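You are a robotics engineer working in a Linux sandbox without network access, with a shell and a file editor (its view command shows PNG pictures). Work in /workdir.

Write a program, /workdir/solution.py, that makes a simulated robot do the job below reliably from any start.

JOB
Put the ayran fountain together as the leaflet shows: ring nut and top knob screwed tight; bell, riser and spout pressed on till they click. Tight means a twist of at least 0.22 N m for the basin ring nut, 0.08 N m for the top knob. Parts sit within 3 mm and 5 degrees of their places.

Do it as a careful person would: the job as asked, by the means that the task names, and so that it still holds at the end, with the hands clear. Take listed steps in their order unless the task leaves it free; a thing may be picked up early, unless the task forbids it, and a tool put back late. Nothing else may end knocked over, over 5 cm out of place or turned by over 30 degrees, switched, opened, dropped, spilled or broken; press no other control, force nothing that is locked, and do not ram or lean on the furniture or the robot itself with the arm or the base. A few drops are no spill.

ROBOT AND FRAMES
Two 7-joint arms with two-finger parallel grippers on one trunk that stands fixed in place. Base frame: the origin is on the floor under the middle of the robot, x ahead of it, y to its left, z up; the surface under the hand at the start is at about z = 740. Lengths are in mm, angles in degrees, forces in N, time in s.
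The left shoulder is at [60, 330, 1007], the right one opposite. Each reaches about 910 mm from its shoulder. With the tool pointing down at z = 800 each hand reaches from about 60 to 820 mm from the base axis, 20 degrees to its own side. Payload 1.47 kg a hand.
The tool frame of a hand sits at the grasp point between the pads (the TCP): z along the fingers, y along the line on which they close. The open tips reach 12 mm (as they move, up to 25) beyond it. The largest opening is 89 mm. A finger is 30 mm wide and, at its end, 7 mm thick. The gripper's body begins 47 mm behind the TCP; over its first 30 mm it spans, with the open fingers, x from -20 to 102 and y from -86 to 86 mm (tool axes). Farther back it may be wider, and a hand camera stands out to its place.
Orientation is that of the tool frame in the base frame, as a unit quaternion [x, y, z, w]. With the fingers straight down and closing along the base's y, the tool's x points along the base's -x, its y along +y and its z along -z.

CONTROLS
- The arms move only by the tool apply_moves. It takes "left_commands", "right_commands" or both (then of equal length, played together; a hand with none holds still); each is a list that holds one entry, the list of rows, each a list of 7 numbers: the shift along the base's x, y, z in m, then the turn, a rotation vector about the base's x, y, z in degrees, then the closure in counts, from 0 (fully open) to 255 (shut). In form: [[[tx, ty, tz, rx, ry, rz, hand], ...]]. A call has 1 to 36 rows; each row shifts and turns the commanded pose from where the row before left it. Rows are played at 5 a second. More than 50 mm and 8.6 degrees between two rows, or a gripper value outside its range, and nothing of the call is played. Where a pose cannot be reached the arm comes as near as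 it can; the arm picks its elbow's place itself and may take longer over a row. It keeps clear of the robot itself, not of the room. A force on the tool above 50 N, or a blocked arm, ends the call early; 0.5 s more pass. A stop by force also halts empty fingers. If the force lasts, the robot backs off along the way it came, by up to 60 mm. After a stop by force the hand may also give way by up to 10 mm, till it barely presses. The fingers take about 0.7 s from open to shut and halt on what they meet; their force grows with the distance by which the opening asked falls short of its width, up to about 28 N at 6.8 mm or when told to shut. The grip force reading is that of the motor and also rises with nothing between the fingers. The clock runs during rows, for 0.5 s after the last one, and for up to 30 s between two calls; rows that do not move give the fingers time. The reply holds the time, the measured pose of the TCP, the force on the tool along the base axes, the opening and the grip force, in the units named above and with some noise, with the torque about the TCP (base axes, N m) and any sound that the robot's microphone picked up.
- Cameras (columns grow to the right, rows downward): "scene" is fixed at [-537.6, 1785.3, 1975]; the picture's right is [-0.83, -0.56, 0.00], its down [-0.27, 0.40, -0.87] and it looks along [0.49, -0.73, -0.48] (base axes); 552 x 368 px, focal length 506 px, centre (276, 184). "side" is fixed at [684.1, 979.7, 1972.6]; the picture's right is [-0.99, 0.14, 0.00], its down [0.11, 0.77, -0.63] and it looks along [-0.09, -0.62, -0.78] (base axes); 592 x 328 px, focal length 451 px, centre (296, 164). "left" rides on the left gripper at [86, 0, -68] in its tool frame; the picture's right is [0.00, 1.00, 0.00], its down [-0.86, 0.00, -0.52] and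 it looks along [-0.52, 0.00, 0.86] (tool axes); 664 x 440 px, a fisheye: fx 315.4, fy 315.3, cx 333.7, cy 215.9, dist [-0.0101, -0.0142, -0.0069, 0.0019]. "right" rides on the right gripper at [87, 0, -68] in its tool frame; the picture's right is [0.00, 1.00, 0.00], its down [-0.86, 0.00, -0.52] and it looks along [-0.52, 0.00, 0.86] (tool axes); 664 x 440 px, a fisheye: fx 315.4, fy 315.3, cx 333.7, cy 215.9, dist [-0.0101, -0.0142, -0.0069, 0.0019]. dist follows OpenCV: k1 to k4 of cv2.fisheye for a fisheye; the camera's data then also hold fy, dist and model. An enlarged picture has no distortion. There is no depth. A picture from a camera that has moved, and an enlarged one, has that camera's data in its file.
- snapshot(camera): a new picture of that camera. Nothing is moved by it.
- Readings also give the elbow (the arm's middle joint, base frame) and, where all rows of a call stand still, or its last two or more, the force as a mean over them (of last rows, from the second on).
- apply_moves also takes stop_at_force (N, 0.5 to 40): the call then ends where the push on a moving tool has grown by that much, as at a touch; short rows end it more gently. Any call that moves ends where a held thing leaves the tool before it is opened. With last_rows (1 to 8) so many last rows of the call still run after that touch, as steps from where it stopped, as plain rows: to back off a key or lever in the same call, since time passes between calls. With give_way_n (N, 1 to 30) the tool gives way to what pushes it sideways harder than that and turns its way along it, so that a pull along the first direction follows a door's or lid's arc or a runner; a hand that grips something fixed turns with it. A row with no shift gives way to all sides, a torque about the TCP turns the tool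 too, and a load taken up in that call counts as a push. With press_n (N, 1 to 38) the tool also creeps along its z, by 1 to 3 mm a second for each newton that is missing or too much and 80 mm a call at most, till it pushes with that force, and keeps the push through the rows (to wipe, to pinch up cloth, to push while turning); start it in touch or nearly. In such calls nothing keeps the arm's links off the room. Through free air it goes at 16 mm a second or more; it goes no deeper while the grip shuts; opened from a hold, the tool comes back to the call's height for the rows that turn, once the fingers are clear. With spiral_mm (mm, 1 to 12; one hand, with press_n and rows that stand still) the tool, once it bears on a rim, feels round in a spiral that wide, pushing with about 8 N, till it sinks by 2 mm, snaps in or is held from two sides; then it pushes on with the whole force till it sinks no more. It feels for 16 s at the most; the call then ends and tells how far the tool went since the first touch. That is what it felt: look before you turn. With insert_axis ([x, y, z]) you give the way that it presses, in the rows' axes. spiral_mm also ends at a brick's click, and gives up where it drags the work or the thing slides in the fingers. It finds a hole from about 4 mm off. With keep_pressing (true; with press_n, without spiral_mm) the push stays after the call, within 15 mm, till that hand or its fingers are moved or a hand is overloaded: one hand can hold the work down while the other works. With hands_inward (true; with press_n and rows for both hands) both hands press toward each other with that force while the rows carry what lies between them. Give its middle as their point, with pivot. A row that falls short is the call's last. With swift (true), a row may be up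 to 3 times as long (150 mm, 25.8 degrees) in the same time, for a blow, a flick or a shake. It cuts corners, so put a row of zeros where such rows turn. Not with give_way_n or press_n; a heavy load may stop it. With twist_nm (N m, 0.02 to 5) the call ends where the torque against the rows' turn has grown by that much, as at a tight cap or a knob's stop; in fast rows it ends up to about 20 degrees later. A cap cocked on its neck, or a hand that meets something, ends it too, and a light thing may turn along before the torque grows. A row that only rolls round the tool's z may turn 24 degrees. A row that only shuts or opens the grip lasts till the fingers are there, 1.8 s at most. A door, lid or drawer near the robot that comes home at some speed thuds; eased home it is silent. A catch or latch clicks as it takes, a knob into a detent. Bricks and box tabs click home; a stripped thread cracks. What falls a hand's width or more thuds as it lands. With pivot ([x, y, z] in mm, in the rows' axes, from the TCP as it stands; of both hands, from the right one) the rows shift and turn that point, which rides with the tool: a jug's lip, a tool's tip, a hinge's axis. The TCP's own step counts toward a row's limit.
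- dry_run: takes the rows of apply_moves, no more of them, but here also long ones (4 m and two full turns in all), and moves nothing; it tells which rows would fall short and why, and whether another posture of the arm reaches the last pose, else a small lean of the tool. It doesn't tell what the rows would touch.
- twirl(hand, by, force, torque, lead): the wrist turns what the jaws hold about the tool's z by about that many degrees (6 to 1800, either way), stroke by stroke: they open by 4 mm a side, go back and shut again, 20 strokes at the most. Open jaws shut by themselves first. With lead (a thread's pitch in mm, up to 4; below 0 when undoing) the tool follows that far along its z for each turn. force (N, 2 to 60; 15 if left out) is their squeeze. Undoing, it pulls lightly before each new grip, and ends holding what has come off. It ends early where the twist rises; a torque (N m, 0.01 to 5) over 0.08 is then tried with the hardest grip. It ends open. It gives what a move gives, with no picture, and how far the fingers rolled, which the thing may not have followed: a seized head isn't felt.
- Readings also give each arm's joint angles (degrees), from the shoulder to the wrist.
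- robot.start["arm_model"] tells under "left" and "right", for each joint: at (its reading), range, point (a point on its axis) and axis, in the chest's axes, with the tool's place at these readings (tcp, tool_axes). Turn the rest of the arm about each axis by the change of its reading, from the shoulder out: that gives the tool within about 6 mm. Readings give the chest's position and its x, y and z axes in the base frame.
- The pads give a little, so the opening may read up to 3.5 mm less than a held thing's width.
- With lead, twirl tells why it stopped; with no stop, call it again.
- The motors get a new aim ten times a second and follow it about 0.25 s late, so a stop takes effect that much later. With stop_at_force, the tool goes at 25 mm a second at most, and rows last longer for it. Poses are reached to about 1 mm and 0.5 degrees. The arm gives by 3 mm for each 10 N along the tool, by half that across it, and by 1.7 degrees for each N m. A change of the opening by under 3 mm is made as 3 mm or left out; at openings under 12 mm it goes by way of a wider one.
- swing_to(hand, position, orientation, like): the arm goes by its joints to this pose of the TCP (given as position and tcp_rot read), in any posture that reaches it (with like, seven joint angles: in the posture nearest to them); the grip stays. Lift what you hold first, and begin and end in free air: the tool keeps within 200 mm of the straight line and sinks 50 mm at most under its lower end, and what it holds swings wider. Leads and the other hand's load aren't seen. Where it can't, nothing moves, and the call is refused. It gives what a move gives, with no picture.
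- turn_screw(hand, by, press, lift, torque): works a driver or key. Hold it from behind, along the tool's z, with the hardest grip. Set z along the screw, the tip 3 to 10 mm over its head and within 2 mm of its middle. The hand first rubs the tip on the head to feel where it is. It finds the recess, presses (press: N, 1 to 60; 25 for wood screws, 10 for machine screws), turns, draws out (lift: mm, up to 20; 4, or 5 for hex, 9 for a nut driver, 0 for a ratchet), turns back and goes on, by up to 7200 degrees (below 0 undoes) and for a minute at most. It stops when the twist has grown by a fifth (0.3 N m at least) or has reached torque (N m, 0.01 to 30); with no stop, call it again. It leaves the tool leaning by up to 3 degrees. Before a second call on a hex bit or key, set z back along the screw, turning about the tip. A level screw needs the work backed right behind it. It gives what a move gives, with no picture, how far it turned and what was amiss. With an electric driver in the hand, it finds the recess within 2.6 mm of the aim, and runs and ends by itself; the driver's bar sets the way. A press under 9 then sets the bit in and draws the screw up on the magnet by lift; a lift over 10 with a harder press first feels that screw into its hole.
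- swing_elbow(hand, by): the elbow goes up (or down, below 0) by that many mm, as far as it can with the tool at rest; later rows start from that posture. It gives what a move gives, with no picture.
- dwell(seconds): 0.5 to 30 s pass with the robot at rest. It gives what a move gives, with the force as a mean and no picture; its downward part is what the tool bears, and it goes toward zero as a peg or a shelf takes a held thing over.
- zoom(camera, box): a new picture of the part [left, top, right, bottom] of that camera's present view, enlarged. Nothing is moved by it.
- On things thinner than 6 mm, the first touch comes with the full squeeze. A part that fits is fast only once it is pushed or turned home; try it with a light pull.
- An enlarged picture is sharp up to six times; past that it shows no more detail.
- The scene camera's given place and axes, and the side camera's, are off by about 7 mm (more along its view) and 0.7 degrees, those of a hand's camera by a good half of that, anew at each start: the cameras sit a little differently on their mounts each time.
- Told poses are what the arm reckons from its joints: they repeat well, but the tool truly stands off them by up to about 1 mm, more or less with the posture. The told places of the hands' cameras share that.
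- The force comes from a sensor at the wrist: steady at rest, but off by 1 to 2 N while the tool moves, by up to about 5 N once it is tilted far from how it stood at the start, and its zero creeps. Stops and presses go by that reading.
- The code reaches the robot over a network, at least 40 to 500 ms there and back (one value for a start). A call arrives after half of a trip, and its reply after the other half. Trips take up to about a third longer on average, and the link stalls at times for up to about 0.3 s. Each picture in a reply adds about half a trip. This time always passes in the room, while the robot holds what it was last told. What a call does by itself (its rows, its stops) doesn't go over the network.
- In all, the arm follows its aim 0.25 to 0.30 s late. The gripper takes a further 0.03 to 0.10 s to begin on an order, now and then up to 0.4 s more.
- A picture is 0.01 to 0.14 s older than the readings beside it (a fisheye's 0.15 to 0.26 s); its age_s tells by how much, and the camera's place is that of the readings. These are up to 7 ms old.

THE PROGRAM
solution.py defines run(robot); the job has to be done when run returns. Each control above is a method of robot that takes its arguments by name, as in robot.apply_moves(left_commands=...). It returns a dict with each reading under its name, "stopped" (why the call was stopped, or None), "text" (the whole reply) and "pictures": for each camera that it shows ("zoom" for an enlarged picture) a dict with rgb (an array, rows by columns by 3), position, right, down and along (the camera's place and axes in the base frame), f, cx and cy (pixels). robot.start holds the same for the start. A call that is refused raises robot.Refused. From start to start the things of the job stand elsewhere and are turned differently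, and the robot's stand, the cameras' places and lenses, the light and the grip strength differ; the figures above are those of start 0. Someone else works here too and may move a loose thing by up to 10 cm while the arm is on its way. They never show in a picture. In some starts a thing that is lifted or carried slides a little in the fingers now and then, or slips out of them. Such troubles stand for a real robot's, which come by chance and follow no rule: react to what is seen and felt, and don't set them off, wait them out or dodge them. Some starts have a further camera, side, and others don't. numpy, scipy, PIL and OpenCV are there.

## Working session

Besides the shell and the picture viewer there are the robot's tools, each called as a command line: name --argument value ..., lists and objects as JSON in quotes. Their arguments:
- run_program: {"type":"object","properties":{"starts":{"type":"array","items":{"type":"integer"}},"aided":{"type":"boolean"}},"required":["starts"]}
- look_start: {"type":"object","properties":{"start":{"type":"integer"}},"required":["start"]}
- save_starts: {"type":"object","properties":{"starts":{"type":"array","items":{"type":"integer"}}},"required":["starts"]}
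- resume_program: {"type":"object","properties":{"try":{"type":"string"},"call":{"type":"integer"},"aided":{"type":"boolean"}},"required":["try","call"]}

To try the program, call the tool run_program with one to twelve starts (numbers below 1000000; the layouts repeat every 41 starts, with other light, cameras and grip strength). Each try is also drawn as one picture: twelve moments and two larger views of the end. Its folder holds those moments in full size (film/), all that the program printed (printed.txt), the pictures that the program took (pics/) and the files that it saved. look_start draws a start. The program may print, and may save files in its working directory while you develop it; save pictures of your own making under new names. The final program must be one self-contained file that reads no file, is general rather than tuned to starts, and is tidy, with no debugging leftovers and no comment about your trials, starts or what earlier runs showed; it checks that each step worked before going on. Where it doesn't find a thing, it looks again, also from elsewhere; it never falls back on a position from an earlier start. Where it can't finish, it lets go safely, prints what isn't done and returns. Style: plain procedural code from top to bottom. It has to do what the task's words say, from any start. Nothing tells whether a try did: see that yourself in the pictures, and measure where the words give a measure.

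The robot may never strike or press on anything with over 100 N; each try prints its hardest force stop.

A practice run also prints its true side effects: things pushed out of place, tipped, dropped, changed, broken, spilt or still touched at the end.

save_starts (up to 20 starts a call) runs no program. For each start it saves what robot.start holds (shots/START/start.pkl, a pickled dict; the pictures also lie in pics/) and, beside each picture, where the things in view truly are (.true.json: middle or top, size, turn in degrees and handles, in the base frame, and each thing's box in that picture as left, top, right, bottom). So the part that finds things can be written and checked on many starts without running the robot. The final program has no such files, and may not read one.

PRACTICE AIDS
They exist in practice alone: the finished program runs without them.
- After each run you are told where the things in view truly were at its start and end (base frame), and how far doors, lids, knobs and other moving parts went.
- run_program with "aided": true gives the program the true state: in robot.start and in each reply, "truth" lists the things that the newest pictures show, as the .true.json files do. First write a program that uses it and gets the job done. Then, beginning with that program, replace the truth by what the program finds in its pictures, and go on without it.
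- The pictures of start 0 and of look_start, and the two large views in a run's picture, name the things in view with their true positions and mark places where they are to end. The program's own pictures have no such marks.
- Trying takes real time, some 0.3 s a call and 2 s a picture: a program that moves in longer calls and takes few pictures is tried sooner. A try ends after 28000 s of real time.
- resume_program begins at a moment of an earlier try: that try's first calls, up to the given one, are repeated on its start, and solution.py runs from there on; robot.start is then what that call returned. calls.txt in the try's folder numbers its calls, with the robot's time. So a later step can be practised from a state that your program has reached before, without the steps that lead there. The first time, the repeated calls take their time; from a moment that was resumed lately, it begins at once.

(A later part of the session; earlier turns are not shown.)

```bash
cd /workdir; cat src/60_plan.py
```

```text
# ------------------------------------------------------------------ planning
def cloud(name):
    """Points all over a thing's surface, in its own frame."""
    if name in job.clouds:
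        return job.clouds[name]
    if name == "leaflet":
        sheet = [y * Y + w * UP_THE_SHEET for y in np.linspace(-210, 210, 43) for w in np.linspace(0, 300, 31)]
        prop = [(x, y, z) for y in (-210, 210) for x in range(10, 191, 10) for z in range(0, min(265, 2 * x), 10)]
        points = [sheet, prop]
    else:
        corners = np.array(THINGS[name]["profile"], float)
        gap = np.clip(corners[:, 0].max() / 12, 3, 7)
        points = []
        for a, b in zip(corners, np.roll(corners, -1, 0)):
            for r, z in np.linspace(a, b, int(np.linalg.norm(b - a) / gap) + 1, endpoint=False):
                around = np.linspace(0, 2 * np.pi, 4 * int(1.5 * r / gap + 1), endpoint=False)
                points.append(np.c_[r * np.cos(around), r * np.sin(around), z + 0 * around])
        for a, b, radius in rods_of(name):
            for centre in np.linspace(a, b, int(np.linalg.norm(b - a) / gap) + 2):
                points.append(centre + radius * np.vstack([np.eye(3), -np.eye(3)]) if radius else [centre])
    job.clouds[name] = np.vstack(points)
    return job.clouds[name]


def size(name):
    """The radius of the ball that holds the thing."""
    return np.linalg.norm(cloud(name) - Z * height(name) / 2, axis=1).max()


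def grounded(name, frame):
    return shifted(frame, Z * (TABLE - carry(frame, cloud(name))[:, 2].min()))


def tipped(name, frame, tilt):
    """The pose of a part that has been tipped to this tilt about its lowest point."""
    points = carry(frame, cloud(name))
    foot = pose(points[points[:, 2].argmin()]) @ turn(Z, heading(frame[:3, 2]))
    return grounded(name, foot @ turn(Y, tilt - angle(frame[:3, 2], Z)) @ inverse(foot) @ frame)


def righted(name, frame):
    """The pose in which an upset part is let go, so that it settles nearer to upright."""
    return tipped(name, frame, nearest_rest(name, frame)[3])


def settled(name, frame):
    """Where a part that is let go at this pose comes to rest."""
    rest = nearest_rest(name, frame)
    spot = np.r_[middle(name, tipped(name, frame, rest[1]))[:2], TABLE]
    axis = 2 if 0 < rest[1] < 170 else 0
    return resting(name, spot, heading(frame[:3, axis]) - heading(resting(name, spot, 0, rest)[:3, axis]), rest)


def surroundings(things, without=()):
    return np.vstack([(0, 0, 0)] + [carry(frame, cloud(name)) for name, frame in things.items() if name not in without])


def seat(name, base):
    return shifted(base, Z * THINGS[name]["seat"])


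def is_on(name):
    """Whether the thing was last seen upright on the fountain's axis."""
    if name not in job.at:
        return False
    return np.linalg.norm((job.at[name] - job.at["base"])[:2, 3]) < 8 and angle(job.at[name][:3, 2], Z) < 10


def gap_to_boxes(frame, boxes, points):
    """The least distance, up to 30 mm, from the points to boxes that are given in the frame."""
    local = carry(inverse(frame), points)
    local = local[((local > boxes[:, 0].min(0) - 30) & (local < boxes[:, 1].max(0) + 30)).all(1)][:, None]
    outside = np.maximum(np.maximum(boxes[:, 0] - local, local - boxes[:, 1]), 0)
    return np.sqrt((outside ** 2).sum(2).min(initial=900))


def lowest(frame, boxes):
    return frame[2, 3] + (boxes * frame[2, :3]).min(1).sum(1).min()


def room(hand, frame, opening, points, sweep=0.0):
    """The gap between the points and the arm, which comes to this pose along the tool's z."""
    boxes = hand_boxes(opening)
    boxes[:, 0, 2] -= sweep
    wrist, _, forearm, _ = posture(hand, frame[:3, 3], frame[:3, 2])
    arm = min(np.linalg.norm(points - wrist + back * forearm, axis=1).min(initial=600) for back in (0, 90)) - 70
    return min(gap_to_boxes(frame, boxes, points), arm)


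def backed(frame, distance):
    return frame @ pose(-distance * Z)


def awkward(name):
    return name in job.strays or name in job.cramped


def withdrawn(name, grip):
    """Where the hand goes first with the part; an awkward one is drawn out the way that the hand came in."""
    return backed(grip, 100) if awkward(name) else shifted(grip, 50 * Z)


def cover(grip, stretch, end):
    """How much of the line through these points lies between the pads."""
    local = carry(inverse(grip), stretch)
    return np.linalg.norm(stretch[-1] - stretch[0]) * np.mean((np.abs(local[:, 0]) < 14) & (local[:, 2] < end - 0.8))


def pinches(name, frame, leaning):
    """Tool poses that take the thing across its axis, as (pose, thickness, length that the pads cover)."""
    thickness, low, high = THINGS[name]["grip"]
    end = tip(thickness)
    pitches = range(-50, 51, 10) if leaning else (0,)
    if lies(frame):
        yaws, floor = heading(frame[:3, 2]) + np.array([0, 180]), TABLE + 2.5
        rolls, slides = ((0, -10, 10, -18, 18, -26, 26), range(-24, 25, 4)) if leaning else ((0,), (0,))
        low, high = (low, high) if leaning else (THINGS[name]["share"] - 30, THINGS[name]["share"])
    else:
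        yaws = heading(frame[:3, 1]) + np.arange(0, 360, 180 if name == "spout" else 15)
        floor = frame[2, 3] + low + (1.6 if leaning else 2.2)
        rolls, slides = (0,), (0, -5, 5, -9, 9, -11.5, 11.5) if leaning else (0,)
    stretch = carry(frame, np.outer(np.linspace(low, high, 24), Z))
    fingers = hand_boxes(thickness + 10)
    fingers[:, 1, 2] += end - tip(thickness + 10)
    results = []
    for yaw, roll, pitch in product(yaws, rolls, pitches):
        tilted = pose(stretch.mean(0)) @ turn(Z, yaw) @ turn(X, roll) @ turn(Y, 180 + pitch)
        for slide in slides:
            grip = tilted @ pose(slide * X)
            grip = backed(grip, (lowest(grip, fingers[[0, 1, 4, 5]]) - floor) / grip[2, 2])
            covered = cover(grip, stretch, end)
            if covered >= 3.5:
                results.append((grip, thickness, covered - 0.1 * abs(slide)))
    return results


def wall_pinches(frame):
    """Tool poses that take the basin by its wall."""
    thickness, wall = THINGS["basin"]["grip"][0], aimed((87, 0, 25), (-0.38, 0, -0.925), Y)
    return [(backed(frame @ turn(Z, yaw) @ wall @ turn(Z, flip), tip(thickness)), thickness, 20)
            for yaw in range(0, 360, 10) for flip in (0, 180)]


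def end_pinches(name, frame):
    """Tool poses that take a lying part along its axis, which lets the hand lean far over."""
    low, high, clear = THINGS[name]["ends"]
    grips = [frame @ turn(Z, lean) @ aimed((-clear, 0, (low + high) / 2), X, side * Y) @ pose(slide * X)
             for lean in range(0, 360, 10) for side in (-1, 1) for slide in (0, -8, 8)]
    return [(backed(grip, tip(high - low)), high - low, 3) for grip in grips if angle(grip[:3, 2], -Z) < 56]


def stray_pinches(name, frame):
    """Tool poses that take a part however it has fallen, the finger tips staying above its lowest point."""
    thing = THINGS[name]
    holds = [thing["grip"]] + [(thickness, a[2], b[2]) for thickness, a, b in filter(None, [thing.get("purchase")])]
    turns = [frame @ turn(Z, yaw) @ turn(Y, pitch) for yaw, pitch in product(range(0, 360, 15), range(0, 360, 10))]
    results = end_pinches(name, frame) if "ends" in thing else []
    for thickness, low, high in holds:
        stretch, end = carry(frame, np.outer(np.linspace(low, high, 25), Z)), tip(thickness)
        for turned, centre, slide, depth in product([turned for turned in turns if turned[2, 2] < -0.7],
                                                    stretch[2::10], (0, -10, 10), (4, 9)):
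            grip = pose(centre, turned[:3, :3]) @ pose((slide, 0, depth - end))
            results.append((grip, thickness, cover(grip, stretch, end) - 0.1 * abs(slide)))
    foot = carry(frame, cloud(name))[:, 2].min()
    return [(grip, thickness, covered) for grip, thickness, covered in results
            if covered >= 3 and lowest(grip, hand_boxes(thickness)) > foot + 1.5]


def rough_pinches(name, frame):
    """Tool poses that get the pads' corners on a cramped part anyhow; it may turn as they shut."""
    points, results = carry(frame, cloud(name)), []
    foot = points[:, 2].min()
    for yaw, pitch, slide, rise in product(range(0, 360, 10), range(-54, 55, 6), range(-30, 31, 3), (2, 5, 9, 14)):
        grip = pose(middle(name, frame)) @ turn(Z, yaw) @ turn(Y, 180 + pitch) @ pose(slide * X)
        tips = backed(grip, (grip[2, 3] - 15 * abs(grip[2, 0]) - foot - rise) / grip[2, 2])
        local = carry(inverse(tips), points)
        depth = np.minimum(14.5 - np.abs(local[:, 0]), -local[:, 2])
        local, depth = local[depth > 0], depth[depth > 0]
        if len(local) > 9 and np.ptp(local[:, 1]) < 68:
            low, high = local[:, 1].min(), local[:, 1].max()
            a, b = (np.argmax(depth * (np.abs(local[:, 1] - side) < 1)) for side in (low, high))
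            bite = min(depth[a], depth[b]) - 0.15 * np.linalg.norm((local[a] - local[b])[::2])
            if bite > 0.5:
                results.append((tips @ pose((0, (low + high) / 2, -tip(high - low))), high - low, 2 * bite))
    return results


def righting_pinches(name, frame, leaning):
    """Tool poses that take an upset part; unless they are to lean freely, they can set it down righted too."""
    thickness, *ends = THINGS[name]["purchase"]
    stretch, end = carry(frame, np.linspace(*ends, 24)), tip(thickness)
    moves = np.array([np.eye(4)] + [righted(name, frame) @ inverse(frame)] * (not leaning))
    boxes = hand_boxes(thickness + 10)
    boxes[:, 1, 2] += end - tip(thickness + 10)
    results = []
    for flip, pitch, slide in product((0, 180), range(-55, 56, 5), range(-12, 13, 4)):
        grip = pose(stretch.mean(0)) @ turn(Z, heading(frame[:3, 2]) + flip) @ turn(Y, 180 + pitch) @ pose(slide * X)
        if angle((moves @ grip)[:, :3, 2], -Z).max() < 56:
            depths = [(TABLE + 2.5 - lowest(held, boxes)) / held[2, 2] for held in moves @ grip]
            grip = backed(grip, -min(14 - end, *depths))
            covered = cover(grip, stretch, end)
            if covered >= 3.5:
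                results.append((grip, thickness, covered - 0.1 * abs(slide)))
    return results


def best_grip(hand, name, frame, others, leaning, near=None):
    """The easiest way for the hand to take the thing from among the other points, or None."""
    if name == "basin":
        options = wall_pinches(frame)
    elif name in job.cramped:
        options = rough_pinches(name, frame)
    elif name in job.strays:
        options = stray_pinches(name, frame)
    elif upset(name, frame):
        options = righting_pinches(name, frame, leaning)
    else:
        options = pinches(name, frame, leaning) + (end_pinches(name, frame) if leaning and lies(frame) else [])
    grips = np.array([grip for grip, _, _ in options]).reshape(-1, 4, 4)
    strains = np.maximum(strain(hand, grips), strain(hand, shifted(grips, 60 * Z)))
    costs = (angle(grips[:, :3, 2], -Z) + 25 * strains ** 2 + 0.03 * np.abs(roll_of(hand, grips))
             - 3 * np.minimum([covered for _, _, covered in options], 10))
    if near:
        costs += 0.3 * angle(grips[:, :3, 0], near.pose[:3, 0])
    own = carry(frame, cloud(name))
    others = others[np.linalg.norm(others - frame[:3, 3], axis=1) < 600]
    best = None
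    for k in np.argsort(costs):
        grip, thickness, _ = options[k]
        if best and costs[k] >= best.cost:
            break
        if strains[k] >= 1 or gap_to_boxes(grip, hand_boxes(thickness + 9), others[::13]) < 2:
            continue
        if name != "basin" and gap_to_boxes(grip, hand_boxes(thickness + 4), own) < 0.8:
            continue
        for spare, cost in ((20, 0), (14, 1), (9, 6)):
            boxes = hand_boxes(thickness + spare)
            gap = min(room(hand, grip, thickness + spare, others, 70),
                      room(hand, withdrawn(name, grip), thickness, others))
            cost += costs[k] + 3 * max(0, 12 - gap)
            fits = gap >= 3 - (name in job.cramped) and lowest(grip, boxes) > TABLE + 1 and gap_to_boxes(grip, boxes, own) > 0.8
            if fits and (not best or cost < best.cost):
                best = SimpleNamespace(hand=hand, cost=cost, pose=grip, thickness=thickness, opening=thickness + spare)
    return best


def taker(name, frame):
    """The hand that takes a part that rests like this: the nearer one rights it, the helper turns it."""
    return BUILDER if not lies(frame) or upset(name, frame) and frame[1, 3] > 0 else HELPER


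def at_turn_of(name):
    """All that will be in the way when it is this part's turn, or till then."""
    things = {**job.at, **{earlier: seat(earlier, job.site) for earlier in ["base"] + ORDER[:ORDER.index(name)]}}
    track = [carry(frame, cloud("base")) for frame in np.linspace(job.at["base"], job.site, 4)]
    return np.vstack([surroundings(things, [name]), *track[:3 * (apart(job.at["base"], job.site) > 10)]])


def is_handy(name, frame):
    """Whether a part that rests like this can be taken for its next step when its turn comes."""
    others = at_turn_of(name)
    free = cKDTree(others).query(carry(frame, cloud(name)))[0].min() > 3
    return free and best_grip(taker(name, frame), name, frame, others, False)


def free_spot(hand):
    """Where the hand should set down its load, if possible so that it can be taken there for its next step."""
    name, rest, opening = job.held[hand].name, job.held[hand].rest, job.held[hand].opening
    points = np.vstack([surroundings(job.at), at_turn_of(name), *job.blocked])
    centre = middle(name, rest) * (1, 1, 0)
    radius = np.linalg.norm((carry(rest, cloud(name)) - centre)[:, :2], axis=1).max()
    spots = np.array([centre[:2], *product(*(np.arange(low, high, 20) for low, high in job.zone.T))])
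    margin = cKDTree(points[:, :2]).query(spots)[0] - radius
    wide = margin > min(12, margin.max() - 5)
    spots, margin = spots[wide], margin[wide]
    frames = np.array([pose((*spot, 0)) @ turn(Z, yaw) @ pose(-centre) @ rest
                       for spot in spots for yaw in range(0, 360, 30)])
    grips = frames @ inverse(job.held[hand].hold)
    strains = np.maximum(strain(hand, grips), strain(hand, shifted(grips, 50 * Z)))
    inside = np.abs(spots[:, None] - job.zone).min((1, 2))
    fall = inverse(rest) @ settled(name, rest)
    first, clear = taker(name, rest @ fall), []
    for next_hand in (first, hand):
        distance = np.linalg.norm(spots - job.shoulder[next_hand][:2], axis=1)
        costs = 40 * strains ** 2 + 0.03 * np.abs(roll_of(hand, grips)) + np.repeat(
            0.06 * np.linalg.norm(spots - centre[:2], axis=1) + 0.6 * np.maximum(0, 60 - margin)
            + 0.4 * np.maximum(0, np.abs(distance - 480) - 130) + 0.1 * np.maximum(0, 100 - inside), 12)
        for k in np.argsort(costs + 1e3 * (strains >= 0.9))[:150]:
            if strains[k] < 0.9 and room(hand, grips[k], opening, points, 70) > 8:
                clear.append(frames[k])
                if (is_handy(name, frames[k] @ fall) if next_hand == first
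                        else best_grip(hand, name, frames[k] @ fall, points, False)):
                    return frames[k]
    if not clear:
        raise Trouble("no free spot for the %s" % name)
    return clear[0]


def choose_site():
    """Where to build: on the spot if the builder reaches it, or else where the base is most easily slid."""
    base = job.at["base"]
    stretch = base[:2, 3] - job.shoulder[BUILDER][:2]
    if np.linalg.norm(stretch) < 650 or "basin" in job.built:
        return base
    shifts = grid(X, Y, 300, 15)
    shifts = shifts[np.abs(np.linalg.norm(stretch + shifts[:, :2], axis=1) - 520) < 100]
    tracks = base[:2, 3] + shifts[:, None, :2] * np.linspace(0.1, 1, 10)[:, None]
    costs = 0.1 * np.linalg.norm(shifts, axis=1)
    for name in set(job.at) - set(job.built):
        gaps = cKDTree(carry(job.at[name], cloud(name))[:, :2]).query(tracks)[0]
        costs += (gaps.min(1) < 92) * {"stand": 1000, "leaflet": 1000, "basin": 40}.get(name, 8)
        costs += (gaps[:, -1] < 115) * 8
    return shifted(base, shifts[costs.argmin()])


def raised(hand, frame, level):
    """The pose lifted to the level, and drawn toward the shoulder as far as the arm needs."""
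    frame = shifted(frame, Z * max(0, level - frame[2, 3]))
    while posture(hand, frame[:3, 3], frame[:3, 2])[1] > 638:
        frame = shifted(frame, 5 * unit((job.shoulder[hand] - frame[:3, 3]) * (1, 1, 0)))
    return frame


def route(hand, goal):
    """Poses that bring the hand and its load to the goal, well over all that lies about."""
    points = surroundings(job.at)
    tree, start, opening = cKDTree(points), tool(hand), width(hand)
    load = carry(job.held[hand].hold, cloud(job.held[hand].name)) if hand in job.held else np.zeros((1, 3))
    load = load[::len(load) // 400 + 1]
    far = np.linalg.norm(goal[:2, 3] - start[:2, 3]) > 40
    best = (-np.inf, None)
    for level in TABLE + np.array([0, 120, 160, 200, 250, 300, 360]):
        frames, roll = [start], present_roll(hand)
        for stop in (raised(hand, start, level), raised(hand, goal, level), goal):
            if not np.allclose(stop, frames[-1], atol=0.01):
                frames += glide(hand, frames[-1], stop, roll)
                roll = roll_of(hand, stop)
        gaps = [min(room(hand, frame, opening, points),
                    tree.query(carry(frame, load), distance_upper_bound=30)[0].min()) for frame in frames]
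        across = [frame for frame in frames
                  if min(np.linalg.norm(frame[:2, 3] - end[:2, 3]) for end in (start, goal)) > 15]
        over = min([min(lowest(frame, hand_boxes(opening)), carry(frame, load)[:, 2].min()) for frame in across],
                   default=np.inf) - TABLE
        worth = min(20, min(gaps) + 20 - min(20, gaps[0], gaps[-1])) - max(0, 72 - over) * far
        if worth > best[0] + 1:
            best = (worth, frames[1:], min(gaps))
        if worth > 19:
            break
    if best[2] < 1 < min(gaps[0], gaps[-1]):
        raise Trouble("no clear way for the %s arm" % hand)
    return best[1]
```

```bash
cd /workdir; cat src/70_handle.py src/80_build.py
```

```text
# ------------------------------------------------------------------ handling
def load_pose(hand):
    return tool(hand) @ job.held[hand].hold


def grips_something(hand):
    return width(hand) > 1.2 and job.reading[hand + "_finger_force"] > 1.5


def check_load(hand):
    if hand in job.held and not grips_something(hand):
        raise Trouble("the %s slipped out of the fingers" % job.held.pop(hand).name)


def follow_route(hand, goal):
    reply = play(hand, rows_through(hand, route(hand, goal)), 2)
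    check_load(hand)
    if reply["stopped"] or apart(tool(hand), goal) > 8:
        raise Trouble("the %s arm did not get there (%s)" % (hand, reply["stopped"]))


def swing_over(hand, x, y):
    """Rise, and swing to this spot on the hand's own side with the arm in its plain posture."""
    goal = rolled(hand, np.array([x, y * SIDE[hand], 1080.0]), -Z, 0)
    if apart(tool(hand), goal) < 20:
        return
    if tool(hand)[2, 3] < 1055:
        follow_route(hand, raised(hand, tool(hand), 1070))
    try:
        swing(hand, goal, elbow_up_joints(hand, goal))
    except job.robot.Refused:
        follow_route(hand, goal)


def travel(hand, goal):
    """Go to the goal; rows that led the elbow forward over the shoulder would wind the arm up."""
    if joints(hand)[1] < -5 or abs(joints(hand)[2]) > 45:
        swing_over(hand, 580, 330)
    follow_route(hand, goal)


def park(hand):
    swing_over(hand, 300, 390)


def all_but(name):
    return [(thing, frame) for thing, frame in job.at.items() if thing not in (name, "leaflet")]


def turned_guesses(name, frame, turns):
    """The pose turned about the vertical through the thing's middle, where that makes a difference."""
    centre = pose(middle(name, frame))
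    turns = turns if lies(frame) or "rods" in THINGS[name] else [0]
    return [centre @ turn(Z, degrees) @ inverse(centre) @ frame for degrees in turns]


def look_closely(hand, name):
    """Measure a thing that should be about where it was last seen."""
    frame = job.at[name]
    view = picture_of(hand, carry(frame, cloud(name)), 14, all_but(name))
    guesses = turned_guesses(name, frame, range(-15, 16, 5))
    score, found = locate(view, model_of(name), guesses, np.eye(3), 14, (3, 3, 0.7, 0, 0, 6))
    if score < SURE and "rests" in THINGS[name]:
        score, found = best_of([(score, found), scan(view, name, np.r_[middle(name, frame)[:2], TABLE], 14, 1)])
    if score < FAIR or nearest_rest(name, found) != nearest_rest(name, frame):
        if is_on(name) and name not in job.built:
            del job.at[name]
        raise Trouble("the %s is not as it was" % name)
    job.at[name] = shifted(found, Z * (frame[2, 3] - found[2, 3]))


def look_in_hand(hand):
    """Measure how the part sits between the pads; tells whether it could be seen there."""
    name, hold = job.held[hand].name, job.held[hand].hold
    model, pads = spinning(name), tool(hand) @ pose(Z * (tip(width(hand)) - 8))
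    if name == "gasket":
        hold = aimed(hold[:3, 3], hold[:3, 2], X)
        model = dict(model, squash=(1, width(hand) / THINGS[name]["grip"][0], 1))
    frame, axes = tool(hand) @ hold, tool(hand)[:3, :3]
    if name == "basin":
        model = dict(model, pivot=carry(inverse(frame), pads[:3, 3]))
    view = picture_of(hand, carry(frame, cloud(name)[np.hypot(*cloud(name).T[:2]) < 75]), 10)
    guesses = [pads @ turn(Y, degrees) @ inverse(pads) @ frame for degrees in SWIVELS]
    kept = locate(view, model, [frame], view["axes"], 0, (0.7, 0.7, 0.5, 2, 2, 2), 0.35)
    slid = locate(view, model, guesses, axes[:, [0, 2, 1]], 14, (3, 1.5, 0.5, 1.5, 3, 4), 0.7)
    score, found = slid if slid[0] > kept[0] + 0.06 else kept
    if score >= FAIR:
        job.held[hand].hold = inverse(tool(hand)) @ found
    return score >= FAIR


def squeeze(hand, name, thickness):
    """Shut the fingers on the part, gently on the rubber gasket, and tell whether they hold it properly."""
    set_opening(hand, thickness - 7 if name == "gasket" else 0)
    play(hand, [], 3)
    as_planned = -(7 if name == "gasket" else 4.5) < width(hand) - thickness < 2.5
    return grips_something(hand) and (as_planned or name in job.cramped)


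def take_up(hand, name, frame, rest, opening):
    """Note that the hand holds the part, which can be set down as in the pose rest; the pads have centred it."""
    hold = inverse(tool(hand)) @ frame
    if name != "basin" and name not in job.cramped:
        hold = shifted(hold, -Y * carry(hold, Z * np.mean(THINGS[name].get("ends", (0, height(name)))[:2]))[1])
    job.held[hand] = SimpleNamespace(name=name, hold=hold, rest=rest, opening=opening)


def pick(hand, name, leaning):
    park(other(hand))
    planned, standoff = None, 100 if awkward(name) else 60
    for _ in range(4):
        grip = best_grip(hand, name, job.at[name], surroundings(job.at, [name]), leaning, planned)
        if not grip:
            raise Trouble("no room to take the %s" % name)
        set_opening(hand, grip.opening)
        if planned and apart(grip.pose, planned.pose) < 6 > angle(grip.pose[:3, 0], planned.pose[:3, 0]):
            break
        planned = grip
        travel(hand, raised(hand, backed(grip.pose, standoff), 0))
        if name not in job.strays:
            look_closely(hand, name)
    depth = 45 if name == "basin" else 28
    line(hand, backed(grip.pose, depth), rest=2)
    settle(hand, backed(grip.pose, depth), 0.9)
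    reply = line(hand, grip.pose, step=5, stop_at_force=6)
    reached = not reply["stopped"] or apart(tool(hand), grip.pose) < (5 if name in job.cramped else 2.5)
    if not (reached and squeeze(hand, name, grip.thickness)):
        set_opening(hand, grip.opening)
        line(hand, backed(grip.pose, standoff))
        raise Trouble("the fingers missed the %s" % name)
    frame = job.at.pop(name)
    take_up(hand, name, frame, grounded(name, frame) if leaning else righted(name, frame), grip.opening)


def lift(hand, rise):
    line(hand, shifted(tool(hand), Z * rise), step=10)
    check_load(hand)


def let_go(hand, frame):
    """Leave the part at this pose and draw the hand back."""
    load = job.held.pop(hand)
    job.at[load.name] = frame
    set_opening(hand, load.opening)
    line(hand, backed(tool(hand), 65), step=12, rest=2)


def set_down(hand):
    """Put the hand's load on a free spot of the table; a spot where that fails is not tried again."""
    load, spot = job.held[hand], free_spot(hand)
    job.blocked.append(spot[:3, 3])
    travel(hand, shifted(spot, 40 * Z) @ inverse(load.hold))
    seen = look_in_hand(hand)
    goal = spot @ inverse(load.hold)
    line(hand, shifted(goal, 30 * Z), step=10, rest=0)
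    line(hand, shifted(goal, -2 * Z), step=3, stop_at_force=7 if load.name == "basin" else 3)
    if seen and tool(hand)[2, 3] > goal[2, 3] + 6:
        lift(hand, 50)
        raise Trouble("something lies where the %s was to go" % load.name)
    job.blocked.pop()
    let_go(hand, settled(load.name, spot))


def easier_hand(name):
    """The hand that can better move the thing, which is cramped if neither has room for a proper grip."""
    frame, others = job.at[name], surroundings(job.at, [name])
    grips = [grip for hand in (BUILDER, HELPER) if (grip := best_grip(hand, name, frame, others, True))]
    if not grips and name in ORDER and name not in job.cramped:
        job.cramped.add(name)
        return easier_hand(name)
    return best_of([(-grip.cost - 20 * (grip.hand != taker(name, frame)), grip.hand) for grip in grips])[1] or BUILDER


def relocate(hand, name, leaning):
    pick(hand, name, leaning)
    line(hand, withdrawn(name, tool(hand)), step=10)
    job.strays.discard(name)
    job.cramped.discard(name)
    check_load(hand)
    set_down(hand)


def slide_base():
    """Draw the base to the site by its post."""
    hand = easier_hand("base")
    pick(hand, "base", True)
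    shift = (job.site - load_pose(hand))[:3, 3] * (1, 1, 0)
    line(hand, shifted(tool(hand), shift), step=6, rest=3)
    let_go(hand, pose((*load_pose(hand)[:2, 3], TABLE), job.site[:3, :3]))
    look_closely(hand, "base")
    if apart(job.at["base"], job.site) > 20:
        raise Trouble("the base did not slide all the way")
    job.site = job.at["base"]


def reach_to(name):
    """The height on a part down to which the builder's tips go when they take it from the helper."""
    return max(THINGS[name]["grip"][1], THINGS[name]["share"]) + 2.2


def end_on(name, frame):
    """The builder's pose for taking the part from its top, the camera facing ahead."""
    across = frame[:3, 1] * np.sign(frame[0, 1]) if name == "spout" else X
    return aimed(carry(frame, Z * (reach_to(name) + tip(THINGS[name]["grip"][0]))), -frame[:3, 2], across)


def meeting_pose(name):
    """Where the helper holds the part out: low down, clear of everything and not over the basin."""
    hold, points = job.held[HELPER].hold, surroundings(job.at)
    options = []
    for spot in product((340, 400, 460, 520), range(-180, 181, 60), (850, 900, 960, 1020)):
        giving = aimed(spot, (0, 1, -1), np.sign(hold[0, 2]) * (Y + Z))
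        taking = end_on(name, giving @ hold)
        limits = max(strain(hand, backed(frame, back))
                     for hand, frame in ((HELPER, giving), (BUILDER, taking)) for back in (0, 80))
        gap = min(room(HELPER, giving, 50, points, 70), room(BUILDER, taking, 50, points, 90))
        over_basin = np.linalg.norm(spot[:2] - job.at["base"][:2, 3]) < 150
        options.append((-100 * limits ** 2 - 10 * max(0, 25 - gap) - 0.2 * spot[2] - 40 * over_basin, giving))
    return best_of(options)[1]


def hand_over(name):
    """Pass the part from the helper, which holds it from the side, to the builder."""
    opening = THINGS[name]["grip"][0] + 16
    travel(HELPER, meeting_pose(name))
    if not look_in_hand(HELPER):
        raise Trouble("the %s does not sit in the fingers as it should" % name)
    frame = load_pose(HELPER)
    set_opening(BUILDER, opening)
    travel(BUILDER, backed(end_on(name, frame), height(name) - reach_to(name) + 35))
    check_load(HELPER)
    view = picture_of(BUILDER, carry(frame, cloud(name)), 10)
    score, frame = locate(view, model_of(name), [frame], view["axes"], 7, (2, 2, 1, 1.5, 1.5, 1.5), 0.7)
    if score < FAIR:
        raise Trouble("the %s is not where the helper should hold it" % name)
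    goal = end_on(name, frame)
    line(BUILDER, backed(goal, height(name) - reach_to(name) + 8), rest=2)
    line(BUILDER, backed(goal, 6), step=5, rest=2, stop_at_force=5)
    settle(BUILDER, backed(goal, 6), 0.7)
    line(BUILDER, goal, step=3, rest=2, stop_at_force=4)
    if apart(tool(BUILDER), goal) > 3 or not squeeze(BUILDER, name, THINGS[name]["grip"][0]):
        set_opening(BUILDER, opening)
        line(BUILDER, backed(goal, 90))
        raise Trouble("the builder missed the %s" % name)
    del job.held[HELPER]
    take_up(BUILDER, name, frame, pose((*frame[:2, 3], TABLE)), opening)
    set_opening(HELPER, THINGS[name]["grip"][0] + 11)
    line(HELPER, backed(tool(HELPER), 70), step=12)
    check_load(BUILDER)
    park(HELPER)


def make_handy(name):
    """Move a part that is too far off or hemmed in to where it can be taken, and right it if it is upset."""
    for _ in range(2):
        if name in job.strays or not (is_on(name) or is_handy(name, job.at[name])):
            relocate(easier_hand(name), name, True)
    if upset(name, job.at[name]):
        relocate(taker(name, job.at[name]), name, False)
        make_handy(name)


def fetch(name):
    """Get the part into the builder's fingers, along the tool's axis."""
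    make_handy(name)
    if lies(job.at[name]):
        pick(HELPER, name, False)
        lift(HELPER, 45)
        hand_over(name)
        if name != "knob":
            return
        # Two hands leave each other too little of the knob, so it is stood up and taken anew.
        set_down(BUILDER)
    rise = THINGS[name]["entry"] + 25 if is_on(name) else 45
    pick(BUILDER, name, False)
    lift(BUILDER, rise)


# ------------------------------------------------------------------ building
def look_at_host(name):
    """Measure the part that takes the held one, and with it where the fountain stands."""
    host = THINGS[name]["host"]
    near_top = np.linalg.norm(cloud(host) - Z * height(host), axis=1) < (200 if name in ("gasket", "basin") else 50)
    view = picture_of(BUILDER, carry(job.at[host], cloud(host)[near_top]), 10,
                      [(name, load_pose(BUILDER))] + all_but(host))
    score, found = locate(view, spinning(host), [job.at[host]], np.eye(3), 7, (2, 2, 0.5, 0, 0, 2), 0.7)
    if score < FAIR:
        raise Trouble("the %s is not where it was" % host)
    move_fountain(found[:3, 3])


def look_at_shaft():
    """Measure how the square shaft is turned, and with it the base."""
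    base = job.at["base"]
    park(HELPER)
    travel(BUILDER, rolled(BUILDER, base[:3, 3] + 150 * Z, -Z, 0))
    view = picture_of(BUILDER, carry(base, [82 * Z, 96 * Z]), 12)
    guesses = [base @ turn(Z, yaw) for yaw in range(-45, 45, 5)]
    score, found = locate(view, dict(model_of("shaft"), profile=[]), guesses, np.eye(3), 3, (1, 1, 0.3, 0, 0, 3), 0.3)
    if score < FAIR:
        raise Trouble("the shaft cannot be made out")
    job.at["base"] = pose(base[:3, 3], found[:3, :3])


def seating_turn(name):
    """The turn about the fountain's axis at which the arm can best set the part in its place."""
    hold, points = job.held[BUILDER].hold, surroundings(job.at, job.built)
    options = []
    for yaw in range(0, 360, 90 if name == "impeller" else 15):
        low = seat(name, job.at["base"]) @ turn(Z, yaw) @ inverse(hold)
        high = shifted(low, Z * (THINGS[name]["entry"] + 30))
        cost = (25 * max(strain(BUILDER, low), strain(BUILDER, high)) ** 2 + 0.03 * abs(roll_of(BUILDER, low))
                + 3 * max(0, 20 - room(BUILDER, low, width(BUILDER), points)))
        options.append((-cost, turn(Z, yaw)))
    return best_of(options)[1]


def line_up(name):
    """Bring the held part over its place till it nearly meets the fountain; returns that place."""
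    spin, entry = seating_turn(name), THINGS[name]["entry"]
    aside = {"basin": 140, "dish": 50}.get(name, 25)
    hover = shifted(seat(name, job.at["base"]) @ spin, Z * (entry + 38)) @ inverse(job.held[BUILDER].hold)
    travel(BUILDER, raised(BUILDER, shifted(hover, -aside * hover[:3, 0]), 0))
    if not look_in_hand(BUILDER):
        raise Trouble("the %s does not sit in the fingers as it should" % name)
    look_at_host(name)
    place = seat(name, job.at["base"]) @ spin
    goal = place @ inverse(job.held[BUILDER].hold)
    line(BUILDER, shifted(goal, Z * (entry + 25)), step=12)
    line(BUILDER, shifted(goal, Z * (entry + 4)), step=5, rest=2, stop_at_force=5)
    settle(BUILDER, shifted(goal, Z * (entry + 4)))
    check_load(BUILDER)
    return place


def above(place):
    """How far the held part is above its place."""
    return load_pose(BUILDER)[2, 3] - place[2, 3]


def lower(name, place):
    """Lower the held part till it just bears; tells whether it went on that far."""
    bearing = THINGS[name].get("thread", (1.7 * ("clicks" in THINGS[name]),))[0]
    depth = max(0, above(place) - bearing + 0.7)
    count = int(depth / 1.5) + 1
    play(BUILDER, [[0, 0, -depth / count / 1000, 0, 0, 0]] * count, 2, stop_at_force=9 if name == "basin" else 5)
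    return above(place) < bearing + 2


def relax():
    """Bring the commanded pose, which a push has led deeper, back to the tool."""
    swing(BUILDER, tool(BUILDER), joints(BUILDER))


def press(push, **options):
    play(BUILDER, [], 8, press_n=push, insert_axis=[0, 0, -1], **options)
    relax()


def set_on(name):
    """Set the held part on the fountain, feeling for the way in where it catches; returns its place."""
    for feeling in [dict(give_way_n=1.5), dict(spiral_mm=3)] * 2:
        place = line_up(name)
        if lower(name, place):
            return place
        press(8, **feeling)
        if lower(name, place):
            return place
        lift(BUILDER, THINGS[name]["entry"] + 20 - above(place))
    raise Trouble("the %s does not go on" % name)


def snap_back():
    """Try a column that may be loose with a light pull; if it comes along, push it straight home."""
    start, idle = tool(BUILDER), force(BUILDER)
    line(BUILDER, shifted(start, 7 * Z), step=1, rest=2, stop_at_force=6.5)
    job.loose = int(tool(BUILDER)[2, 3] > start[2, 3] + 1)
    for _ in range(45):
        push = force(BUILDER) - idle
        if not job.loose or push[2] > 33:
            break
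        sideways = 0.7 * ((start - tool(BUILDER))[:3, 3] + push / SWAY)[:2]
        play(BUILDER, [[*sideways / 1000, -0.0015, *0.5 * turn_between(tool(BUILDER), start)]], 3)
    relax()


def grip_stud(place):
    """The spout would slide through the pads, so the fingers go up to its stud and press on its top."""
    set_opening(BUILDER, THINGS["spout"]["grip"][0] + 10)
    goal = aimed(carry(place, Z * (29.5 + tip(6))), -Z, tool(BUILDER)[:3, 0])
    line(BUILDER, goal, step=8, rest=2)
    settle(BUILDER, goal)
    set_opening(BUILDER, 0)


def press_home():
    """Press harder and harder till the part clicks; tells whether the whole column is then fast."""
    job.loose += 1
    for push in (20, 26, 33):
        if job.loose:
            press(push, give_way_n=1.5)
    for _ in range(4):
        if job.loose:
            snap_back()
    return not job.loose


def screw_nut(place):
    """Screw the ring nut tight; the tool creeps up it, so it is set right again before each run of strokes."""
    thickness, low, _ = THINGS["ring nut"]["grip"]
    length, twist = THINGS["ring nut"]["thread"]
    for thread_left in (length, length / 2, 0, 0, 0, 0):
        grip = aimed(carry(place, Z * (thread_left + low + 2.2 + tip(thickness))), -Z, tool(BUILDER)[:3, 0])
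        if apart(tool(BUILDER), grip) > 1.5 or angle(tool(BUILDER)[:3, 2], -Z) > 1.5:
            set_opening(BUILDER, thickness + 12)
            line(BUILDER, grip, step=3, rest=2, stop_at_force=8)
            settle(BUILDER, grip)
        twirled = call("twirl", hand=BUILDER, by=1800, force=20, torque=twist, lead=1)
        if "torque asked for" in twirled["text"] and width(BUILDER) > thickness:
            return True
    return False


def roll_wrist(position, roll, swivel=0):
    """Turn the builder's last joint alone; rows would stir the whole arm, and a jolt springs the bell off."""
    like = np.add([*joints(BUILDER)[:6], roll], (0, 0, swivel, 0, 0, 0, 0))
    swing(BUILDER, aimed(position, -Z, (tool(BUILDER) @ turn(Z, joints(BUILDER)[6] - roll))[:3, 0]), like)


def side_push():
    """The level force on the builder's tool, reckoned from the torque at its wrist, which reads far steadier."""
    return force(BUILDER) * (1, 1, 0) + np.cross(Z, job.reading[BUILDER + "_ft_torque"]) / 0.142


def felt_axis(position, idle):
    """The position, moved toward where the pads feel the knob."""
    closing = tool(BUILDER)[:3, 1]
    push = (side_push() - idle) @ closing
    offset = (tool(BUILDER)[:3, 3] - position) @ closing + push / 5
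    return position + 0.7 * offset * closing * (abs(push) > 0.3 and not job.loose)


def touch_knob(position, roll):
    """Shut the fingers lightly on the knob, anew if they push it aside; returns its axis and the idle side push."""
    thickness = THINGS["knob"]["grip"][0]
    for attempt in range(8):
        if width(BUILDER) < thickness + 4:
            set_opening(BUILDER, thickness + 9)
        roll_wrist(position, roll, 8 * (-1) ** attempt * (attempt > 0))
        if attempt < 6 and abs(carry(inverse(tool(BUILDER)), position)[1]) > 0.35 + 0.05 * attempt:
            continue
        idle = side_push()
        set_opening(BUILDER, thickness - 1)
        position = felt_axis(position, idle)
        if np.linalg.norm(side_push() - idle) < 1.2:
            break
    return position, idle


def screw_knob(place):
    """Run the knob down its thread with a light grip, which lets it centre itself, then twist it tight."""
    thickness = THINGS["knob"]["grip"][0]
    position = carry(place, Z * (6.5 + tip(thickness)))
    position = touch_knob(position, 60)[0]
    for count, strokes in enumerate((8, 2, 3, 3, 3)):
        for _ in range(strokes):
            position, idle = touch_knob(position, 150)
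            if count > 1:
                set_opening(BUILDER, 0)
            for roll in (60, -40, -150):
                roll_wrist(position, roll)
                position = felt_axis(position, idle)
        for _ in range(6):
            position = touch_knob(position, 0)[0]
            set_opening(BUILDER, 0)
            if job.loose:
                snap_back()
                continue
            twisted = play(BUILDER, [[0, 0, 0, 0, 0, -4]] * 8, twist_nm=THINGS["knob"]["thread"][1])
            if not job.loose:
                break
        if not job.loose and "torque grew" in twisted["text"]:
            return True
    return False


def fasten(name, place):
    """Screw or press the part home if it needs that; tells whether it is fast."""
    if name == "ring nut":
        return screw_nut(place)
    if name == "knob":
        return screw_knob(place) and not job.loose
    if name == "spout":
        grip_stud(place)
    return "clicks" not in THINGS[name] or press_home()


def check_seat(name, place):
    """Look at the part that was just let go; it has to sit level and all the way down."""
    view = picture_of(BUILDER, carry(place, cloud(name)), 10, all_but(name))
    guesses = [shifted(place, z * Z) for z in np.arange(-1, THINGS[name]["entry"] + 5)]
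    score, found = locate(view, spinning(name), guesses, np.eye(3), 0, (0.3, 0.3, 2, 1.5, 1.5, 3), 0.25)
    if score < FAIR:
        del job.at[name]
        raise Trouble("the %s is not on the fountain" % name)
    if apart(found, place) > 2.8 or angle(found[:3, 2], Z) > 4.5:
        job.at[name] = pose(found[:3, 3], place[:3, :3])
        raise Trouble("the %s does not sit in its place" % name)


def mount(name):
    if name not in job.at:
        raise Trouble("the %s is nowhere to be seen" % name)
    if name == "impeller" and not is_on(name):
        look_at_shaft()
    if is_on(name) and "thread" in THINGS[name]:
        pick(BUILDER, name, False)
        place = seat(name, job.at["base"])
    else:
        fetch(name)
        place = set_on(name)
    try:
        fast = fasten(name, place)
    finally:
        let_go(BUILDER, place)
    check_seat(name, place)
    if not fast:
        raise Trouble("the %s is not fast" % name)
    job.built.append(name)


def lay_out():
    """Bring the base and the parts to where the builder can work with them."""
    job.site = choose_site()
    for name in [*job.strays, *ORDER]:
        if name in job.at and name not in job.built:
            make_handy(name)
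    if apart(job.site, job.at["base"]) > 1:
        slide_base()


def free_hands():
    """Put down whatever is held and take both hands, open, out of the way."""
    for hand in (BUILDER, HELPER):
        if hand in job.held:
            set_down(hand)
        park(hand)
        set_opening(hand, OPEN)


def build():
    free_hands()
    survey()
    lay_out()
    for name in ORDER[len(job.built) - 1:]:
        mount(name)


def persist(work, tries):
    """Do the work, beginning anew from how things then stand, till it has gone wrong so often at the same part."""
    setbacks = []
    while setbacks.count(len(job.built)) < tries:
        try:
            return work()
        except (Trouble, job.robot.Refused) as trouble:
            print("Starting over:", trouble)
            setbacks.append(len(job.built))


def run(robot):
    begin(robot)
    for hand in (BUILDER, HELPER):
        if calibrate(hand) < SURE:
            swing_over(hand, 580, 330)
            calibrate(hand)
    persist(build, 14)
    persist(free_hands, 4)
    missing = [name for name in ORDER if name not in job.built]
    print("Not mounted: " + ", ".join(missing) if missing else "The fountain is put together.")
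```

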